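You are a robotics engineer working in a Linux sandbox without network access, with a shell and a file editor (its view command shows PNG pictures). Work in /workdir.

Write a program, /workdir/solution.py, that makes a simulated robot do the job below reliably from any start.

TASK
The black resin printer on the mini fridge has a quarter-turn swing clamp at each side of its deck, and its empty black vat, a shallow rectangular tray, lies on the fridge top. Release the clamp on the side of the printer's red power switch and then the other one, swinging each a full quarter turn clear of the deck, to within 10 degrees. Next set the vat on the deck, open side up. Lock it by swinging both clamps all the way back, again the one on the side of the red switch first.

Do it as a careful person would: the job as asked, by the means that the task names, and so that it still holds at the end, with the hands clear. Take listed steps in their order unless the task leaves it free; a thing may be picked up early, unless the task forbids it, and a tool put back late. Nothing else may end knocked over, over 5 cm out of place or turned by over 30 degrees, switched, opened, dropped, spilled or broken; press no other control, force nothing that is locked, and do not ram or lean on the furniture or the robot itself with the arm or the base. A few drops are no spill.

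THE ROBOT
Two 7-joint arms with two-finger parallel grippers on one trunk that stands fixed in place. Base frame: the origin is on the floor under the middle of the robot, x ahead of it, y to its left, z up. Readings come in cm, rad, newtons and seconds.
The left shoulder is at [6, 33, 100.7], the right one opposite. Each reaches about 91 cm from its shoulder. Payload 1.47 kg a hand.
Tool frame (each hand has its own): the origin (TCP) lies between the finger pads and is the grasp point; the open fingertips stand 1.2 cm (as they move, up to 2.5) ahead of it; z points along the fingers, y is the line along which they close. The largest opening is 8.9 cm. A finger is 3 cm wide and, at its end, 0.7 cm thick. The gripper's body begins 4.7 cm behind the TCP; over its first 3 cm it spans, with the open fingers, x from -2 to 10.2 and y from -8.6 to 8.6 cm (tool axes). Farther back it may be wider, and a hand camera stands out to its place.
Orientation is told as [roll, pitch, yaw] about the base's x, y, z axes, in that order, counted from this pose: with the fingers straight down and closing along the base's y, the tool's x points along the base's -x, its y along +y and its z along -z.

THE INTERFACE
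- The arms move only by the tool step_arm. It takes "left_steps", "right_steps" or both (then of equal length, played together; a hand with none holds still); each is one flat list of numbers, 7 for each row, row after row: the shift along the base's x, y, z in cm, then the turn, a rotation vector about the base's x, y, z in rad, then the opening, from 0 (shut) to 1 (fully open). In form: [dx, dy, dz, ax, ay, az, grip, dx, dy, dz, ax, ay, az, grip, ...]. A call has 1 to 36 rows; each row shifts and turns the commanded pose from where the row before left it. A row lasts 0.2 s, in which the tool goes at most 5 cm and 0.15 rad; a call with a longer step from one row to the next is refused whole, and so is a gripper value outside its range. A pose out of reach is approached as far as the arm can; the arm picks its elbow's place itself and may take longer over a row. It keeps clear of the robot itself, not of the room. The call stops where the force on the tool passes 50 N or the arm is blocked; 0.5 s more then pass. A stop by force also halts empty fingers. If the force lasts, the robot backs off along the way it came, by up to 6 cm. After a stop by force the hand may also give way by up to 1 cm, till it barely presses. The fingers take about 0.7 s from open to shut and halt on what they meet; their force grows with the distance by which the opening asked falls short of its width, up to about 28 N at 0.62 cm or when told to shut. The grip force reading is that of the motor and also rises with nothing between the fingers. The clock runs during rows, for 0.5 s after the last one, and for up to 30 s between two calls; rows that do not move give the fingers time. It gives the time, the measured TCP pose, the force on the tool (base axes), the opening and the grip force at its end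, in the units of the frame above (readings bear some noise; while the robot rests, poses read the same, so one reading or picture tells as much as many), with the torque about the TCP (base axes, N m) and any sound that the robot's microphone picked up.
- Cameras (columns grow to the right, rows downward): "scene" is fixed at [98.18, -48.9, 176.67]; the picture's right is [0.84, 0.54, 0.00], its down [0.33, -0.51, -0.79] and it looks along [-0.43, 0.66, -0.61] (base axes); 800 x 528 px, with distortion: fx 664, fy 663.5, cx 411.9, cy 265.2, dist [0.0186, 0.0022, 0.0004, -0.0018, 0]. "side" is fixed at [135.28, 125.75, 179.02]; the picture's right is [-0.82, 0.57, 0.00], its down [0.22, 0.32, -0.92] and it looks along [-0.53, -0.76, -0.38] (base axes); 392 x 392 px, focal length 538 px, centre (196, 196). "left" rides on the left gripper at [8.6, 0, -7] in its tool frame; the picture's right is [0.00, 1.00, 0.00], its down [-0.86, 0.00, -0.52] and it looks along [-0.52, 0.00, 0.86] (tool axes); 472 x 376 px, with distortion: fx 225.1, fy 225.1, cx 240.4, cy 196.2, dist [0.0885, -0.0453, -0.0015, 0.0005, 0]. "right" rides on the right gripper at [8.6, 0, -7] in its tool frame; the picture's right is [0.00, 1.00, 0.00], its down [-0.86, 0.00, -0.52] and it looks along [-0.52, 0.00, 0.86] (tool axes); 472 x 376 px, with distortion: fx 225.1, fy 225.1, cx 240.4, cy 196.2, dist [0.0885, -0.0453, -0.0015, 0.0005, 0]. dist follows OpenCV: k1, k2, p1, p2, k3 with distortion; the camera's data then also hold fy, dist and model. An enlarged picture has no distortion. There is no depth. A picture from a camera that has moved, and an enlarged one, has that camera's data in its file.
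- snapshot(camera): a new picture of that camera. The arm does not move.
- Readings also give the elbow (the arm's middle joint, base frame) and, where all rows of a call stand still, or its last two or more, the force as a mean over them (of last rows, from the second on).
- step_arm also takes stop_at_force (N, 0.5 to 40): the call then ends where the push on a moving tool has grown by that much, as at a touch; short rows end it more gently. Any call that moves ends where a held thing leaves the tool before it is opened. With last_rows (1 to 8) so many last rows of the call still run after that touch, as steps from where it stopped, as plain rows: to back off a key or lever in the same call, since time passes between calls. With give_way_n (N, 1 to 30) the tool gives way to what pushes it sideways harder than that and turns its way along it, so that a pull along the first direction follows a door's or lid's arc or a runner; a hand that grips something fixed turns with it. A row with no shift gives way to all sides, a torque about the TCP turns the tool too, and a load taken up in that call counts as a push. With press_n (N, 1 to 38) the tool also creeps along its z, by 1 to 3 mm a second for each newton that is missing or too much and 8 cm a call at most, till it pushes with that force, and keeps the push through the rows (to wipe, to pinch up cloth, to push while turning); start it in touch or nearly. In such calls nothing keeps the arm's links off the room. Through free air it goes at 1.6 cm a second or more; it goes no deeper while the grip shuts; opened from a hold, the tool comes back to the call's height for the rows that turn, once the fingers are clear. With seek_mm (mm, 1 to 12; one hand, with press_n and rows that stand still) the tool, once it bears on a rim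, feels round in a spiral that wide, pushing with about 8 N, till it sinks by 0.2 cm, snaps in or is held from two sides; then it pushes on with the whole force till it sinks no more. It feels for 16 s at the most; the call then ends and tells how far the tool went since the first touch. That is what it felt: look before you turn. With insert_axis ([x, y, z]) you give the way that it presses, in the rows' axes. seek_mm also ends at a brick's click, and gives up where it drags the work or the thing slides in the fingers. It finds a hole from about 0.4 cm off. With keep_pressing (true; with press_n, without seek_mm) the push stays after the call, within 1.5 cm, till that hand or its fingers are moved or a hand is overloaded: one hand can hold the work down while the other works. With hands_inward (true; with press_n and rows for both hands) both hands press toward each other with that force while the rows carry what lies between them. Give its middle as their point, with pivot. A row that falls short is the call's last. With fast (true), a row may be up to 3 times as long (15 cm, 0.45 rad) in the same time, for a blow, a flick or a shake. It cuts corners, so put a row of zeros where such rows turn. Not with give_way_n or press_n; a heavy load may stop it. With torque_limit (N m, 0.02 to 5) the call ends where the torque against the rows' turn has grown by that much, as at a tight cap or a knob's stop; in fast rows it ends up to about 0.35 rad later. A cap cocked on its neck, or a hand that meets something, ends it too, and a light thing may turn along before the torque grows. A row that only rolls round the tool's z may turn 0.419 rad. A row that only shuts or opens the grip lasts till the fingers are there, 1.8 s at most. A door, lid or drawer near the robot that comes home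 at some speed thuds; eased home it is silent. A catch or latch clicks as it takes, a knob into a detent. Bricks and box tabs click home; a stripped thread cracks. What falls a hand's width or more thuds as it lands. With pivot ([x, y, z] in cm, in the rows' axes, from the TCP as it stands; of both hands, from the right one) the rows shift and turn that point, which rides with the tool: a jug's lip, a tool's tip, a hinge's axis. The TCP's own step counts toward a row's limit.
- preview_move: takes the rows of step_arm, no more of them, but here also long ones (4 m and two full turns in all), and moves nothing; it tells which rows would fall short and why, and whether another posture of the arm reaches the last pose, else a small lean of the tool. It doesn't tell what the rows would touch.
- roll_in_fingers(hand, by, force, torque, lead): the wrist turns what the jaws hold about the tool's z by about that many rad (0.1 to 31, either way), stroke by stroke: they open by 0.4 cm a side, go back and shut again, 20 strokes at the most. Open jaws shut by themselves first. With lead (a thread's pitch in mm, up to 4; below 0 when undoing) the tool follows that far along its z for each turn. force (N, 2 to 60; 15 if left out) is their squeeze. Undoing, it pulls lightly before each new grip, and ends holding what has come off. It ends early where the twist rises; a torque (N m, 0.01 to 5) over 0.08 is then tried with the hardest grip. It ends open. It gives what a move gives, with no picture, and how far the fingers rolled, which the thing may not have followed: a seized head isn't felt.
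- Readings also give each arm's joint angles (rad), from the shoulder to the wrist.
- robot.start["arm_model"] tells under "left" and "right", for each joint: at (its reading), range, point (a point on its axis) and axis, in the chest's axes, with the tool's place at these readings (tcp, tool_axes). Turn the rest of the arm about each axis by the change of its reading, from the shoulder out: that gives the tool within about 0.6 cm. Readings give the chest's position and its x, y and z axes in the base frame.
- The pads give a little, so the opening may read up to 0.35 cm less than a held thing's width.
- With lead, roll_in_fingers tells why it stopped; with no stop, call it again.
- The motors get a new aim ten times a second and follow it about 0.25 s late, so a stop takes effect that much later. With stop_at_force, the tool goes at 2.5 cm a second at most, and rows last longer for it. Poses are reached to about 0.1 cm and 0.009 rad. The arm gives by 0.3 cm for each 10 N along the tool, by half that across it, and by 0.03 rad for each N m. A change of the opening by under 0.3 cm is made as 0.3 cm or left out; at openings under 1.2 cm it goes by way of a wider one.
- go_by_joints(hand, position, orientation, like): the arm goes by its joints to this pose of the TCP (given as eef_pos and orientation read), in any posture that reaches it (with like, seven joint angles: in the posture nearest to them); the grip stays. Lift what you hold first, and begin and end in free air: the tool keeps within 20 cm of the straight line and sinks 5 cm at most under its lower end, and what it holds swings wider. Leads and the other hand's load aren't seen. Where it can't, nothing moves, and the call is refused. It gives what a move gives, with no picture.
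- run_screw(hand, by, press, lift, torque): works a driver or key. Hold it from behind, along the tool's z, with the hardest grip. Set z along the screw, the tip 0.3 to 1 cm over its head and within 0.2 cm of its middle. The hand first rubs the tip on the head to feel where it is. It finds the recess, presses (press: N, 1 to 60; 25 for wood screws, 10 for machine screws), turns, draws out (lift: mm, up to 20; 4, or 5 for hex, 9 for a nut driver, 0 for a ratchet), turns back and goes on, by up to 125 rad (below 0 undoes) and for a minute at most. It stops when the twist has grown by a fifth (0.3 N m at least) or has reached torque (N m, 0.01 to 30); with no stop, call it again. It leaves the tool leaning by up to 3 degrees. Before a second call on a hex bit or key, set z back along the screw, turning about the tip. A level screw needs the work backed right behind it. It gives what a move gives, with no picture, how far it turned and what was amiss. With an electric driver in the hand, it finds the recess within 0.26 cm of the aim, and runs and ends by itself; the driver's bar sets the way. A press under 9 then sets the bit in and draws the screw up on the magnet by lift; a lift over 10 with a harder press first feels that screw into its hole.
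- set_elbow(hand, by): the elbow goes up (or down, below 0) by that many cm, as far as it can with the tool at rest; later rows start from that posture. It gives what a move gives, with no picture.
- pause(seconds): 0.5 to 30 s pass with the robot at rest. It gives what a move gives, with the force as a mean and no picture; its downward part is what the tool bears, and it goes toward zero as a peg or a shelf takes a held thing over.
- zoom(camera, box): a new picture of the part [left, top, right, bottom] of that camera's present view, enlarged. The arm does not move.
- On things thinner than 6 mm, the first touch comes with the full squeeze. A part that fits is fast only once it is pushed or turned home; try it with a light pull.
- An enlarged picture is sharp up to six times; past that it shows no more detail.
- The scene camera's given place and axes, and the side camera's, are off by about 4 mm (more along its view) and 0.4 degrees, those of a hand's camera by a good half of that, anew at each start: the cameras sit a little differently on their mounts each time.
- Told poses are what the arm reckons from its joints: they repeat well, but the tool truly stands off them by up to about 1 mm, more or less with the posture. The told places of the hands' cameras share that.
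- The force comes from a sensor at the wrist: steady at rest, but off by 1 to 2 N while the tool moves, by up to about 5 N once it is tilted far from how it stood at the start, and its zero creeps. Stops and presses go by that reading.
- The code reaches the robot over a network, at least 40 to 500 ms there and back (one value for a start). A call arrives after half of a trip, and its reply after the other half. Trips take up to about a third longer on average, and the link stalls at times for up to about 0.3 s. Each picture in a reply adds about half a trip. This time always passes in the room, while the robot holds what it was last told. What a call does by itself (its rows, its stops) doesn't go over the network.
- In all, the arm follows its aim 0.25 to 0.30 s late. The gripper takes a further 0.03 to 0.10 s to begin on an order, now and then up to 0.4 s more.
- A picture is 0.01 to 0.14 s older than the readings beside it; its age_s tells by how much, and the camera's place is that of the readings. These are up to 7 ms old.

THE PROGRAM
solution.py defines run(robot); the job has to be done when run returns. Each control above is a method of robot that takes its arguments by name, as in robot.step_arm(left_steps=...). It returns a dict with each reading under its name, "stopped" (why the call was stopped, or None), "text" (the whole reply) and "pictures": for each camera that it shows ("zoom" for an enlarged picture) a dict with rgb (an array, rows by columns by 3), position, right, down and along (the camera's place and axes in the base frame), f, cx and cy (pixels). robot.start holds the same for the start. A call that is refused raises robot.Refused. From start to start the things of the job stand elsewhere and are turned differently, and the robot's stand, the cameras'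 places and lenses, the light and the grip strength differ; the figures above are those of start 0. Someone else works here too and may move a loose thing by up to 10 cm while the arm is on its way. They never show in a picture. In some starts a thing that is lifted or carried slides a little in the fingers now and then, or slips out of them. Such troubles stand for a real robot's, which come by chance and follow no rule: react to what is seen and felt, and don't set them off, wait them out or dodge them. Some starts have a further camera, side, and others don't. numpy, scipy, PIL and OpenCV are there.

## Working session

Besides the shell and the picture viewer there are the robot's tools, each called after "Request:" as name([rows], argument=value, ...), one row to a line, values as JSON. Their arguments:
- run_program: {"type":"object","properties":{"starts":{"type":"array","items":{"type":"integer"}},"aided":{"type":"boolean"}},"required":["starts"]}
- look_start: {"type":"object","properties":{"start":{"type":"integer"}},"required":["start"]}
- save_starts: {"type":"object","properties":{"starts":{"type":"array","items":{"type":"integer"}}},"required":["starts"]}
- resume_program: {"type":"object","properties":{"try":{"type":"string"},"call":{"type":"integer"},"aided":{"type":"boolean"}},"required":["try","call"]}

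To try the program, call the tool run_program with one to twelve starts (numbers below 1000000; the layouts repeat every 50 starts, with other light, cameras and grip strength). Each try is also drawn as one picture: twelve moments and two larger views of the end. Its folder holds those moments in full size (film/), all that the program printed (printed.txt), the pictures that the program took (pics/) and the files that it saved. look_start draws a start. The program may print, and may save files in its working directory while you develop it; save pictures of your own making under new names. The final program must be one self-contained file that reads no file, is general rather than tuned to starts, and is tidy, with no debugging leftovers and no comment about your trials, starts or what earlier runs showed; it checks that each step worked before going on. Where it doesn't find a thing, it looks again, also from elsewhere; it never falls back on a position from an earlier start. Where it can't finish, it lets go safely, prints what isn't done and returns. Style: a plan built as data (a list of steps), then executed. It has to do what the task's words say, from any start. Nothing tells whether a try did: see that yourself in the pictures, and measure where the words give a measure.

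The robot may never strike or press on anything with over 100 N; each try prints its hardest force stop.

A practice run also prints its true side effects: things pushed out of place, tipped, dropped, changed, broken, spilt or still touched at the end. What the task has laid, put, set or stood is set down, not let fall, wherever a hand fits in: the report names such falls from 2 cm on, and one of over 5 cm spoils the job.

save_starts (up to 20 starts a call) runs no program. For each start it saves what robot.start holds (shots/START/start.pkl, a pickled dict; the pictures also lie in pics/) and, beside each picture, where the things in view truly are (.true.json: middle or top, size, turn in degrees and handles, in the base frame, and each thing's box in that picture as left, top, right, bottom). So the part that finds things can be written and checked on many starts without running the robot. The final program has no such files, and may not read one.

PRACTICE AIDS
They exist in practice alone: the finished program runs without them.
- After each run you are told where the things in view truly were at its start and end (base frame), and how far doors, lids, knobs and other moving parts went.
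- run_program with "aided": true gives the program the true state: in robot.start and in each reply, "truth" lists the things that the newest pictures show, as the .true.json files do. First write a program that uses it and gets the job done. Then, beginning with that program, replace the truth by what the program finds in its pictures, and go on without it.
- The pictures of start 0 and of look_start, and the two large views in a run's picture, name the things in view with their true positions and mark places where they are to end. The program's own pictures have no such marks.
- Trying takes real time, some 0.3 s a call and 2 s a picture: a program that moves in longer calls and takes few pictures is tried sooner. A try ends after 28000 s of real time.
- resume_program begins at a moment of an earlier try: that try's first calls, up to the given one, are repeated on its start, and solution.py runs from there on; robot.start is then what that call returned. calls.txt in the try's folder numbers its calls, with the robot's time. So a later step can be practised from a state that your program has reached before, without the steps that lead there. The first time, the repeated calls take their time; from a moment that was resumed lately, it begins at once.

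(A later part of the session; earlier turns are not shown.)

```bash
cd /workdir && ls && wc -l src/*.py && cat src/a_head.py src/b_motion.py
```

```text
dev
pics
runs
shots
solution.py
src
start0
  139 src/a_head.py
  284 src/b_motion.py
  201 src/c_view.py
  442 src/d_job.py
 1066 total
"""Release the resin printer's two swing clamps, set the vat on the deck and lock the clamps again.

Lengths are in cm, angles in degrees (joint angles in rad), and poses are 4 x 4 matrices.
Printer frame: origin in the middle of the deck's screen, x toward the column, y to the left, z up.
Vat frame: origin in the middle of its underside, y along its length, z up.
"""
from contextlib import suppress

import cv2
import numpy as np
from scipy.ndimage import gaussian_filter, map_coordinates
from scipy.optimize import least_squares
from scipy.sparse.csgraph import dijkstra
from scipy.spatial.transform import Rotation

# The printer and the vat.
SCREEN = (4.07, 6.57)            # half sizes
DECK_HEIGHT = 106.6              # about, above the floor
PANEL = -9.5                     # the front with the controls
CLAMP_OFFSET = 9.6               # from the middle of the deck to a clamp's pivot
KNOB_WIDTH = 1.36
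TONGUE = (1.7, 0.5)              # its reach from the pivot and its half width
VAT = (5.7, 8.6, 3.0)            # half width, half length, height
VAT_WALL, VAT_FLOOR = 0.8, 0.33
FRIDGE_TOP = -16.6               # the level of the printer's feet
LEFT, RIGHT = 1, -1
LOCKED, RELEASED = 0.0, 90.0

# Boxes that the arms keep out of, as lowest and highest corners in the printer frame.
SOLID = np.array([
    [[-9.8, -11.5, -17], [13, 11.5, 0.2]],           # the printer's body
    [[-31, -23, -110], [20, 26, FRIDGE_TOP]],        # the fridge
    [[-25.2, -130, -110], [2, -23.3, 32.6]],         # the shelf beside it
    [[15, -130, -110], [60, 130, 35]],               # what stands behind it
])
SUPERSTRUCTURE = np.array([[[-5.7, -10.4, 0], [13, 10.4, 6]], [[-4.2, -6.8, 0], [13, 6.8, 27]]])
FRIDGE_LOAD = np.array([[[-31, -23, -17], [0, 26, -13]]])

# The robot's trunk and the space that its arms stay in, in the base frame.
TRUNK = np.array([[[-4, -4, 0], [4, 4, 200]], [[-16, -46, 0], [16, 46, 74]]])
WORKSPACE = np.array([[-25, -78, 76], [110, 78, 185]])

# The hand as balls (x, y, z, radius) in the tool frame; the last two are its wrist.
HAND_BALLS = np.array([
    [0, 4.5, -0.5, 2.5], [0, -4.5, -0.5, 2.5], [0, 0, 0, 2.5], [0, 5.5, -5, 3], [0, -5.5, -5, 3],
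    [0, 2.3, -8.5, 3.8], [0, -2.3, -8.5, 3.8], [0, 2, -13.5, 4.4], [0, -2, -13.5, 4.4],
    [-3.3, 0, -10.2, 3.3], [9.3, 0, -8.5, 2.6], [5, 0, -12, 3.3], [0, 0, -19, 4.2], [0, 0, -24.7, 4.6]])
JOINT_WINDOW = np.array([[-2.9, 2.9], [-1.85, 1.9], [-2.9, 2.9], [0.68, 2.9], [-2.9, 2.9], [-1.35, 2.35],
                         [-2.9, 2.9]])
FULL_OPENING = 8.9
FINGERS_DOWN = np.diag([-1.0, 1, -1, 1])

# Ways for the hand's camera to look at a place, in order of choice: distance, pitch and azimuth.
DECK_VIEWS = [[(38, 45, -45), (34, 48, -35)], [(30, 55, -80), (30, 52, -65)],
              [(26, 50, 10), (26, 45, 0), (26, 52, -10), (30, 45, -20)]]
FRIDGE_VIEWS = [[(36, 62, -50), (36, 62, -70)], [(42, 60, -85), (42, 55, -65)]]
VAT_VIEWS = [[(28, 70, -95), (30, 70, -80), (32, 60, -70)], [(30, 62, -55), (32, 55, -75)]]
SEAT_VIEWS = [[(30, 52, -75), (30, 50, -60)], [(26, 52, -10), (30, 45, -25)]]
ZOOM = (100, 84, 380, 308)

# Arcs through which a hand can turn at each clamp, in order of choice; angles grow toward release.
CLAMP_ARCS = {
    LEFT: [("left", 5, 62), ("left", -10, 47), ("left", 18, 75), ("left", 30, 70)],
    RIGHT: [(name, -32, end) for end in (7, -3, -9) for name in ("left", "right")],
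}
AJAR = 4.2                       # an opening that clears a clamp or the vat's wall
CARRY_TIP, CARRY_HEIGHT = 12, 1.4
CLEAR_EDGE = 0.28                # the least edge match of a wall that counts as seen


class Unfinished(Exception):
    """A step of the job could not be done."""


# ---------------------------------------------------------------- poses

def shift(x=0.0, y=0.0, z=0.0):
    pose = np.eye(4)
    pose[:3, 3] = x, y, z
    return pose


def turn(axes, angles):
    pose = np.eye(4)
    pose[:3, :3] = Rotation.from_euler(axes, angles, degrees=True).as_matrix()
    return pose


def nudge(change):
    """The pose for a shift (cm) and a rotation vector (rad), or the poses for many."""
    pose = np.tile(np.eye(4), change.shape[:-1] + (1, 1))
    pose[..., :3, 3], pose[..., :3, :3] = change[..., :3], Rotation.from_rotvec(change[..., 3:6]).as_matrix()
    return pose


def place(pose, points):
    return np.asarray(points, float) @ pose[:3, :3].T + pose[:3, 3]


def invert(pose):
    return np.linalg.inv(pose)


def heading(pose):
    return np.degrees(np.arctan2(pose[1, 0], pose[0, 0]))


def half_turned(angle):
    """The angle give or take half turns, as near to zero as it gets."""
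    return (angle + 90) % 180 - 90


def tilt(pose):
    return np.degrees(np.arccos(np.clip(pose[2, 2], -1, 1)))


def step_between(a, b):
    """The shift and the rotation vector, in base axes, that lead from pose a to pose b."""
    return np.r_[b[:3, 3] - a[:3, 3], Rotation.from_matrix(b[:3, :3] @ a[:3, :3].T).as_rotvec()]


def subdivide(poses, stride, swing):
    """The straight way through the poses, in steps of at most stride cm and swing rad."""
    way = [poses[0]]
    for a, b in zip(poses, poses[1:]):
        step = step_between(a, b)
        count = int(np.ceil(max(np.linalg.norm(step[:3]) / stride, np.linalg.norm(step[3:]) / swing, 1)))
        for part in np.arange(1, count + 1) / count:
            pose = nudge(step * part) @ a
            pose[:3, 3] = a[:3, 3] + step[:3] * part
            way.append(pose)
    return way


def pointing(lean, azimuth):
    """The tool with its camera on top and its fingers leaning from straight down toward the azimuth."""
    return turn("z", azimuth) @ turn("y", -lean) @ turn("z", 180) @ FINGERS_DOWN


# ---------------------------------------------------------------- arms

def box_gaps(points, boxes):
    """Each point's distance from the nearest box; below zero inside one."""
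    out = np.maximum(boxes[:, 0] - points[..., None, :], points[..., None, :] - boxes[:, 1])
    return (np.linalg.norm(np.maximum(out, 0), axis=-1) + np.minimum(out.max(-1), 0)).min(-1)


def ball_gaps(centres, radii, other_centres, other_radii):
    apart = np.linalg.norm(centres[:, :, None] - other_centres[:, None], axis=-1)
    return (apart - radii[:, None] - other_radii).min((1, 2))


class Chain:
    """The kinematics of one arm, for many postures at once."""

    def __init__(self, start, name):
        model = start["arm_model"][name]
        chest = shift(*start["chest position"])
        chest[:3, :3] = np.transpose(start["chest axes"])
        self.zero = np.array(model["at"])
        self.points = place(chest, model["point"])
        self.axes = np.array(model["axis"]) @ chest[:3, :3].T
        self.axes /= np.linalg.norm(self.axes, axis=1, keepdims=True)
        self.cross = np.cross(np.eye(3), self.axes[:, None])
        tool = shift(*model["tcp"])
        tool[:3, :3] = Rotation.from_matrix(np.transpose(model["tool_axes"])).as_matrix()
        self.tool = chest @ tool

    def forward(self, postures):
        """The tool poses, and a point on each joint's axis and that axis."""
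        link = np.tile(np.eye(4), (len(postures), 1, 1))
        points, axes = np.empty((2, len(postures), 7, 3))
        for joint, angle in enumerate((postures - self.zero).T[:, :, None, None]):
            axes[:, joint] = link[:, :3, :3] @ self.axes[joint]
            points[:, joint] = link[:, :3, :3] @ self.points[joint] + link[:, :3, 3]
            cross = self.cross[joint]
            link[:, :3, :3] = link[:, :3, :3] @ (np.eye(3) + np.sin(angle) * cross
                                                 + (1 - np.cos(angle)) * (cross @ cross))
            link[:, :3, 3] = points[:, joint] - link[:, :3, :3] @ self.points[joint]
        return link @ self.tool, points, axes

    def effects(self, postures):
        """The tool poses, and what each joint does to the tool; 30 cm weigh as much as one rad."""
        tools, points, axes = self.forward(postures)
        return tools, np.concatenate([np.cross(axes, tools[:, None, :3, 3] - points) / 30, axes], axis=2)

    def agility(self, postures):
        """Goes to zero where the arm is stretched out or otherwise singular."""
        return np.linalg.svd(self.effects(postures)[1], compute_uv=False)[:, -1]

    def approach(self, postures, pose, damping):
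        """One least-motion step toward the pose, and how far off the postures were."""
        tools, effect = self.effects(postures)
        twist = Rotation.from_matrix(pose[:3, :3] @ tools[:, :3, :3].transpose(0, 2, 1)).as_rotvec()
        error = np.c_[(pose[:3, 3] - tools[:, :3, 3]) / 30, twist]
        gram = effect.transpose(0, 2, 1) @ effect + damping * np.eye(6)
        step = (effect @ np.linalg.solve(gram, error[..., None]))[..., 0]
        step /= np.maximum(1, np.abs(step).max(1, keepdims=True) / 0.4)
        return postures + step, np.abs(error).max(1)

    def solutions(self, pose, seeds):
        postures = seeds
        for _ in range(40):
            postures, miss = self.approach(np.clip(postures, *JOINT_WINDOW.T), pose, 1e-3)
        return postures[miss < 1e-3]

    def balls(self, postures):
        """Centres and radii of balls that cover the arm and, last, the hand."""
        tools, points, axes = self.forward(postures)
        shoulder, elbow, wrist = points[:, 1], points[:, 3], points[:, 4]
        crook = wrist + axes[:, 4] * ((elbow - wrist) * axes[:, 4]).sum(1, keepdims=True)
        links = [(shoulder - [0, 0, 22], shoulder, 3, 6.5), (shoulder, elbow, 5, 6.5),
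                 (elbow - 6 * axes[:, 3], elbow + 6 * axes[:, 3], 2, 5.5), (crook, wrist, 8, 5.5),
                 (wrist - 5 * axes[:, 5], wrist + 5 * axes[:, 5], 2, 4.5)]
        centres = [np.linspace(a, b, count, axis=1) for a, b, count, _ in links]
        centres.append(HAND_BALLS[:, :3] @ tools[:, :3, :3].transpose(0, 2, 1) + tools[:, None, :3, 3])
        radii = [np.full(count, radius) for _, _, count, radius in links] + [HAND_BALLS[:, 3]]
        return np.concatenate(centres, axis=1), np.concatenate(radii)


class Planner:
    """Finds postures and ways for one arm that keep it off the room, the printer and the robot."""

    MARGIN = 2.5

    def __init__(self, chain, printer, other_arm, chance):
        self.chain, self.to_printer, self.other_arm, self.chance = chain, invert(printer), other_arm, chance

    def room(self, postures, at_work):
        """The least gap for each posture. A hand at work may come close to the printer and the vat."""
        centres, radii = self.chain.balls(postures)
        hand = len(radii) - len(HAND_BALLS)
        local = place(self.to_printer, centres)
        solid = box_gaps(local, SOLID) - radii
        loose = box_gaps(local, np.r_[SUPERSTRUCTURE, FRIDGE_LOAD]) - radii
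        if at_work:
            solid[:, hand:-2] += self.MARGIN
            loose[:, hand:-2] = np.inf
        trunk = box_gaps(centres[:, 3:], TRUNK) - radii[3:]
        bounds = np.minimum(centres - WORKSPACE[0], WORKSPACE[1] - centres).min(2) - radii
        return np.min([solid.min(1), loose.min(1), trunk.min(1), bounds[:, 3:].min(1),
                       ball_gaps(centres, radii, *self.other_arm),
                       ball_gaps(centres[:, hand - 3:], radii[hand - 3:], centres[:, :7], radii[:7])], axis=0)

    @staticmethod
    def slack(postures):
        return np.minimum(postures - JOINT_WINDOW[:, 0], JOINT_WINDOW[:, 1] - postures).min(1)

    def rehearse(self, postures, poses):
        """What it costs to follow the poses from each posture, as the arm would; infinite where it fails."""
        least, ample, weights = np.array([[self.MARGIN, 0, 0.1], [8, 0.35, 0.22], [0.6, 10, 12]])
        alive = np.arange(len(postures))
        effort, reserve = np.zeros(len(alive)), np.tile(ample, (len(alive), 1))
        for pose in subdivide(poses, 3.0, 0.08):
            if not len(alive):
                break
            before = postures
            for _ in range(3):
                postures, miss = self.chain.approach(postures, pose, 1e-4)
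            jump = np.abs(postures - before).max(1)
            effort[alive] += 4 * jump ** 2
            reserve[alive] = np.minimum(reserve[alive], np.c_[self.room(postures, at_work=True),
                                                              self.slack(postures), self.chain.agility(postures)])
            fine = (miss < 3e-3) & (jump < 0.4) & (reserve[alive] > least).all(1)
            alive, postures = alive[fine], postures[fine]
        cost = np.full(len(effort), np.inf)
        cost[alive] = (effort + (ample - reserve) @ weights)[alive]
        return cost

    def best_posture(self, now, poses):
        """The posture at the first pose from which the rest is best followed, and its cost."""
        seeds = np.r_[[now], now + self.chance.normal(0, 0.8, (60, 7)),
                      self.chance.uniform(*JOINT_WINDOW.T, (240, 7))]
        postures = self.chain.solutions(poses[0], seeds)
        if len(postures):
            postures = postures[self.room(postures, at_work=False) > self.MARGIN]
        if not len(postures):
            return None, np.inf
        cost = self.rehearse(postures, poses) + 0.35 * np.linalg.norm(postures - now, axis=1)
        return postures[cost.argmin()], cost.min()

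    def way(self, now, goal, shunned):
        """Postures that lead to the goal by straight moves of the joints, or None."""
        ends = np.array([now, goal])
        needed = self.room(ends, at_work=False) - 0.5

        def free(a, b, clearance):
            postures = np.linspace(a, b, int(np.abs(b - a).max() / 0.05) + 2)
            from_ends = np.linalg.norm(postures[:, None] - ends, axis=2)
            if any(np.linalg.norm(postures - bad, axis=1).min() < 0.3 for bad in shunned):
                return False
            return (self.room(postures, at_work=False) > np.minimum((needed + 3 * from_ends).min(1), clearance)).all()

        for spread, clearance in ((0.4, 6), (0.8, 6), (1.5, 6), (0.4, 4.5), (0.8, 4.5), (0.6, 3.5), (1.2, 3.5)):
            parts = self.chance.choice([0, 0.25, 0.5, 0.75, 1], (300, 1))
            nodes = np.clip(now + parts * (goal - now) + self.chance.normal(0, spread, (300, 7)), *JOINT_WINDOW.T)
            nodes = np.r_[ends, nodes[self.room(nodes, at_work=False) > clearance + 2][:120]]
            lengths = np.linalg.norm(nodes[:, None] - nodes, axis=2) + 0.2
            checked = set()
            for _ in range(400):
                distances, previous = dijkstra(lengths, indices=1, return_predecessors=True)
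                if np.isinf(distances[0]):
                    break
                route = [0]
                while route[-1] != 1:
                    route.append(previous[route[-1]])
                for a, b in zip(route, route[1:]):
                    if (a, b) not in checked and not free(nodes[a], nodes[b], clearance):
                        lengths[a, b] = lengths[b, a] = np.inf
                        break
                    checked.add((a, b))
                else:
                    return nodes[route]
        return None


class Link:
    """The robot together with its newest readings and the number of clicks that it has heard."""

    def __init__(self, robot):
        self.robot, self.readings, self.clicks = robot, dict(robot.start), 0

    def call(self, control, **arguments):
        reply = getattr(self.robot, control)(**arguments)
        self.readings.update(reply)
        self.clicks += "click" in reply["text"]
        return reply


class Hand:
    """One arm with its gripper; it remembers the pose that it was last told."""

    def __init__(self, link, name):
        self.link, self.name = link, name
        self.chain = Chain(link.readings, name)
        self.home = self.posture
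        self.aim = self.pose
        self.opening = min(self.width, FULL_OPENING)
        self.mount = invert(self.pose) @ View(link.readings["pictures"][name]).pose
        self.camera_error = np.zeros(6)

    def read(self, what):
        return np.array(self.link.readings[f"{self.name}_{what}"])

    @property
    def posture(self):
        return self.read("joint angles")

    @property
    def width(self):
        return float(self.read("gripper_width"))

    @property
    def pose(self):
        return shift(*self.read("eef_pos")) @ turn("xyz", np.degrees(self.read("orientation"))) @ FINGERS_DOWN

    @property
    def at_home(self):
        return np.abs(self.pose - self.chain.forward(self.home[None])[0][0])[:3, 3].max() < 1.5

    def rows(self, poses, stride):
        way = subdivide([self.aim] + list(poses), stride, 0.1)
        return [np.r_[step_between(a, b), self.opening / FULL_OPENING] for a, b in zip(way, way[1:])]

    def move(self, poses, stride=3.0, settle=2, **options):
        """Go straight through the poses; tells whether the tool got there without a stop."""
        rows = self.rows(poses, stride) + self.rows([self.aim], stride) * settle
        for first in range(0, len(rows), 36):
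            steps = {f"{self.name}_steps": np.ravel(rows[first:first + 36]).tolist()}
            reply = self.link.call("step_arm", **steps, **options)
            if reply["stopped"] or "out of reach" in reply["text"]:
                self.aim = self.pose
                return False
        self.aim = poses[-1]
        return True

    def grip(self, opening):
        self.opening = opening
        self.move([self.aim])
        return self.width

    def hop(self, posture):
        """Go by the joints to the tool pose of that posture; the elbow may settle elsewhere."""
        pose = self.chain.forward(posture[None])[0][0]
        angles = Rotation.from_matrix((pose @ FINGERS_DOWN)[:3, :3]).as_euler("xyz")
        try:
            reply = self.link.call("go_by_joints", hand=self.name, position=pose[:3, 3].tolist(),
                                   orientation=angles.tolist(), like=posture.tolist())
        except self.link.robot.Refused:
            return False
        self.aim = self.pose if reply["stopped"] else pose
        return not reply["stopped"]

    def travel(self, goal, planner):
        """Go to the posture in short hops, planning anew after one that goes astray."""
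        shunned = []
        for _ in range(6):
            way = planner.way(self.posture, goal, shunned)
            if way is None:
                return False
            *hops, last = [hop for a, b in zip(way, way[1:])
                           for hop in np.linspace(a, b, int(np.abs(b - a).max() / 0.5) + 2)[1:]]
            for hop in hops:
                if not self.hop(hop) or np.abs(self.posture - hop).max() > 0.6:
                    shunned.append(hop)
                    break
            else:
                return self.hop(last)
        return False

    def looking(self, target, distance, pitch, azimuth):
        """The tool pose from which the hand's camera looks at the target."""
        camera = shift(*target) @ turn("z", azimuth) @ turn("y", 90 + pitch) @ turn("z", -90) @ shift(z=-distance)
        return camera @ invert(self.mount)

    def picture(self, box=None):
        if box is None:
            picture = self.link.call("snapshot", camera=self.name)["pictures"][self.name]
        else:
            picture = self.link.call("zoom", camera=self.name, box=[int(side) for side in box])["pictures"]["zoom"]
        return View(picture, self.camera_error)
```

```bash
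cd /workdir && cat src/c_view.py
```

```text
# ---------------------------------------------------------------- pictures

class View:
    """A picture with its camera; error is how the camera sits off its told pose."""

    def __init__(self, picture, error=np.zeros(6)):
        self.rgb = np.asarray(picture["rgb"], np.float32)
        self.told = shift(*picture["position"])
        axes = np.transpose([picture["right"], picture["down"], picture["along"]])
        self.told[:3, :3] = Rotation.from_matrix(axes).as_matrix()
        self.pose = self.told @ nudge(error)
        self.focal = np.array([picture["f"], picture.get("fy", picture["f"])])
        self.centre = np.array([picture["cx"], picture["cy"]]) - 0.5
        self.lens = np.array(picture.get("dist", np.zeros(5)), float)

    def project(self, points, pose=None):
        local = place(invert(self.pose if pose is None else pose), points)
        x, y = np.moveaxis(local[..., :2] / np.maximum(local[..., 2:], 1e-3), -1, 0)
        k1, k2, p1, p2, k3 = self.lens
        r = np.minimum(x * x + y * y, 2.2)
        scale = 1 + r * (k1 + r * (k2 + r * k3))
        bent = [x * scale + 2 * p1 * x * y + p2 * (r + 2 * x * x), y * scale + 2 * p2 * x * y + p1 * (r + 2 * y * y)]
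        return np.stack(bent, -1) * self.focal + self.centre

    def colours(self):
        return np.moveaxis(gaussian_filter(self.rgb, (0.8, 0.8, 0)), -1, 0)


def sample(image, pixels):
    """The image's values at the pixels; zero outside it."""
    return map_coordinates(image, [pixels[..., 1], pixels[..., 0]], order=1)


def normals(lines):
    """The unit normals along lines of pixels."""
    along = np.gradient(lines, axis=-2)
    return along[..., ::-1] * [-1, 1] / (np.linalg.norm(along, axis=-1, keepdims=True) + 1e-9)


def grid(*axes):
    return np.stack(np.meshgrid(*axes, indexing="ij"), -1)


def looks_purple(view, points):
    red, green, blue = view.colours()
    purple = (blue - green > 0.14 * blue + 6) & (red - green > 0.02 * blue)
    return sample(purple.astype(float), view.project(points)) > 0.5


def spot_printer(views):
    """The printer's rough pose, from the purple patch that is most like its screen, or None."""
    cell, corner = 0.2, np.array([30, -55])
    plane = grid(corner[0] + cell * np.arange(450), corner[1] + cell * np.arange(550), [DECK_HEIGHT])[:, :, 0]
    best, least = None, 0.45
    for view in views:
        mask = looks_purple(view, plane).astype(np.uint8)
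        for outline in cv2.findContours(mask.T.copy(), cv2.RETR_EXTERNAL, cv2.CHAIN_APPROX_SIMPLE)[0]:
            middle, sides, angle = cv2.minAreaRect(outline)
            halves = (np.sort(sides) + 1) * cell / 2
            filled = cv2.contourArea(outline) / (sides[0] * sides[1] + 1)
            mismatch = np.abs(np.log(halves / SCREEN)).sum() + (1 - filled) / 2
            if mismatch < least:
                x, y = corner + cell * np.array(middle)
                bearing = np.degrees(np.arctan2(y, x))
                angle += 90 * (sides[0] > sides[1])
                best, least = shift(x, y, DECK_HEIGHT) @ turn("z", bearing + half_turned(angle - bearing)), mismatch
    return best


def fit_printer(views, rough):
    """The printer's pose and the camera's error, from the screen's edges in one hand's views, or None."""
    corners = np.array([[-1, -1, 0], [1, -1, 0], [1, 1, 0], [-1, 1, 0]]) * [*SCREEN, 0]
    border = np.linspace(corners, np.roll(corners, -1, 0), 28, axis=1)[:, 2:-2]
    outward = np.array([[0, -1, 0], [1, 0, 0], [0, 1, 0], [-1, 0, 0]])[:, None]
    tints = [blue - green for _, green, blue in (view.colours() for view in views)]

    def posed(guess):
        return rough @ shift(*guess[:2]) @ turn("z", guess[2])

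    def pixels(view, guess, points):
        return view.project(place(posed(guess), points), view.told @ nudge(guess[4:]))

    def find_edges(view, tint, reach):
        offsets = np.linspace(-reach, reach, 81)
        profiles = sample(tint, pixels(view, guess, border[:, :, None] + offsets[:, None] * outward[:, None]))
        fall = -np.gradient(profiles, axis=-1)
        peak = np.maximum(fall.max(-1), 1e-6)
        fall = np.maximum(fall - 0.4 * peak[..., None], 1e-9)
        edges = border + (fall @ offsets / fall.sum(-1))[..., None] * outward
        return pixels(view, guess, edges), normals(pixels(view, guess, border)), np.minimum(peak / np.median(peak), 1)

    def misses(guess):
        drawn = np.array([pixels(view, guess, border + guess[3] * outward) for view in views])
        return ((drawn - found) * across).sum(-1)

    def weighted(guess):
        return np.r_[(misses(guess) * weights).ravel(), 2.5 * guess[3:] / usual[3:]]

    # x, y and yaw; the blur's widening of the screen; the camera's shift and turn
    usual = np.array([1, 1, 3, 0.03, 0.25, 0.25, 0.4, 0.004, 0.004, 0.004])
    guess = np.zeros(10)
    for reach in (1.2, 0.6, 0.3, 0.25):
        found, across, strength = map(np.array, zip(*(find_edges(*pair, reach) for pair in zip(views, tints))))
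        for tolerance in (8 * reach, 4 * reach, 2.5 * reach):
            weights = strength ** 2 / np.hypot(1, misses(guess) / tolerance)
            guess = least_squares(weighted, guess, method="lm", x_scale=usual).x
    agreeing = (np.abs(misses(guess)) < 1).mean((1, 2))
    return (posed(guess), guess[4:]) if agreeing.min() > 0.55 else None


def switch_side(view, printer):
    """The side of the printer's front that bears the red switch, or None."""
    panel = grid([PANEL], np.linspace(-9, 9, 73), np.linspace(-15, -3, 49)).reshape(-1, 3)
    red, green, blue = view.colours()
    is_red = (red > 1.5 * np.maximum(green, blue) + 12) & (green < 1.6 * blue + 10)
    hits = panel[sample(is_red.astype(float), view.project(place(printer, panel))) > 0.5]
    return int(np.sign(np.median(hits[:, 1]))) if len(hits) > 15 else None


def vat_outline(eyes, count):
    """For each eye and wall, points along the rim's far edge, its shoulder and the wall's foot."""
    lines = np.empty((len(eyes), 4, 3, count, 3))
    for wall, (axis, sign) in enumerate(((0, 1), (0, -1), (1, 1), (1, -1))):
        rim = np.array([sign * (VAT[axis] - VAT_WALL / 2), VAT[2] - 0.25])
        sight = eyes[:, [axis, 2]] - rim
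        toward = np.where(sight[:, :1] > 0, 1, -1)
        across = toward * sight[:, ::-1] * [1, -1] / np.linalg.norm(sight, axis=1, keepdims=True)
        foot = [rim[0], VAT_FLOOR] + toward * [VAT_WALL / 2, 0]
        section = np.stack([rim - across * VAT_WALL / 2, rim + across * VAT_WALL / 3, foot], 1)
        lines[:, wall, :, :, axis], lines[:, wall, :, :, 2] = section[..., :1], section[..., 1:]
        lines[:, wall, :, :, 1 - axis] = np.linspace(-1, 1, count) * (VAT[1 - axis] - 1.2)
    return lines


def vat_lines(view, poses, count):
    """The vat's outline at each pose, in its own frame and in the picture."""
    axes, origins = poses[:, :3, :3], poses[:, :3, 3]
    outline = vat_outline(np.einsum("nij,ni->nj", axes, view.pose[:3, 3] - origins), count)
    points = outline.reshape(len(poses), -1, 3) @ axes.transpose(0, 2, 1) + origins[:, None]
    return outline, view.project(points).reshape(len(poses), 4, 3, count, 2)


def edge_match(view, poses, blur, count):
    """How clearly the view shows an edge along each quarter of each line, from 0 to 1; blur is in cm."""
    sigma = max(0.8, blur * view.focal[0] / np.linalg.norm(poses[:, :3, 3].mean(0) - view.pose[:3, 3]))
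    shade = np.log(view.rgb.mean(2) + 12)
    slopes = [sigma * gaussian_filter(shade, sigma, order=order) for order in ((0, 1), (1, 0))]
    steps = []
    for batch in np.array_split(poses, len(poses) // 4000 + 1):
        lines = vat_lines(view, batch, count)[1]
        across = normals(lines)
        across *= np.sign(((lines[:, :, 0] - lines[:, :, 1]) * across[:, :, 1]).sum(-1))[:, :, None, :, None]
        step = sample(slopes[0], lines) * across[..., 0] + sample(slopes[1], lines) * across[..., 1]
        step = step.reshape(len(batch), 4, 3, 4, -1).mean(-1)
        step[:, :, 1] = np.maximum(step[:, :, 1], 0)    # a rim is brighter than the wall below it
        steps.append(np.abs(step))
    return np.concatenate(steps) / (np.concatenate(steps) + 0.12)


def fit_vat(view, guess, spread, held=False):
    """The vat's pose near the guess, and how clearly its faintest wall in view shows there.

    The spread tells how far the guess may be off, in cm and degrees along the vat's axes.
    Of a held vat, the fingers hide the front wall but for its far end.
    """
    (outline,), (lines,) = vat_lines(view, guess[None], 24)
    shown = ((lines > 6) & (lines < np.array(view.rgb.shape[1::-1]) - 7)).all(-1)
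    if held:
        shown &= outline[..., 1] < np.where(outline[..., 0] < 0, -3.6, 6)
    trust = shown.reshape(4, 3, 4, -1).all(-1) * np.array([[1], [0.7], [0.4]])
    walls = trust.any((1, 2))
    if walls.sum() < 3:
        return guess, 0

    def support(poses, blur):
        return (edge_match(view, poses, blur, 24) * trust)[:, walls].sum((2, 3))

    chance = np.random.default_rng(0)
    spread = np.r_[spread[:3], np.radians(spread[3:])]
    middle, scatter = np.zeros(6), np.diag(spread ** 2)
    for blur in np.geomspace(0.25, 0.03, 10):
        changes = chance.multivariate_normal(middle, scatter, 400)
        merit = support(guess @ nudge(changes), blur).sum(1) / trust.sum() - 0.004 * ((changes / spread) ** 2).sum(1)
        best = changes[np.argsort(merit)[-25:]]
        middle, scatter = best.mean(0), 1.5 * np.cov(best.T) + 0.1 * scatter
    pose = guess @ nudge(middle)
    return pose, (support(pose[None], 0.08)[0] / trust[walls].sum((1, 2))).min()


def search_vat(view, frame, xs, ys, yaws, spread):
    """The likeliest of the vat's poses on a grid in the frame, fitted, and how clearly it shows."""
    places = grid(xs, ys, [0], [0], [0], np.radians(yaws)).reshape(-1, 6)
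    merit = edge_match(view, frame @ nudge(places), 0.3, 8).mean((1, 2, 3))
    found = []
    for _ in range(5):
        best = places[merit.argmax()]
        found.append(fit_vat(view, frame @ nudge(best), spread))
        merit[np.linalg.norm((places - best) * [1, 1, 0, 0, 0, 8], axis=1) < 1.3] = 0
    return max(found, key=lambda fit: fit[1])
```

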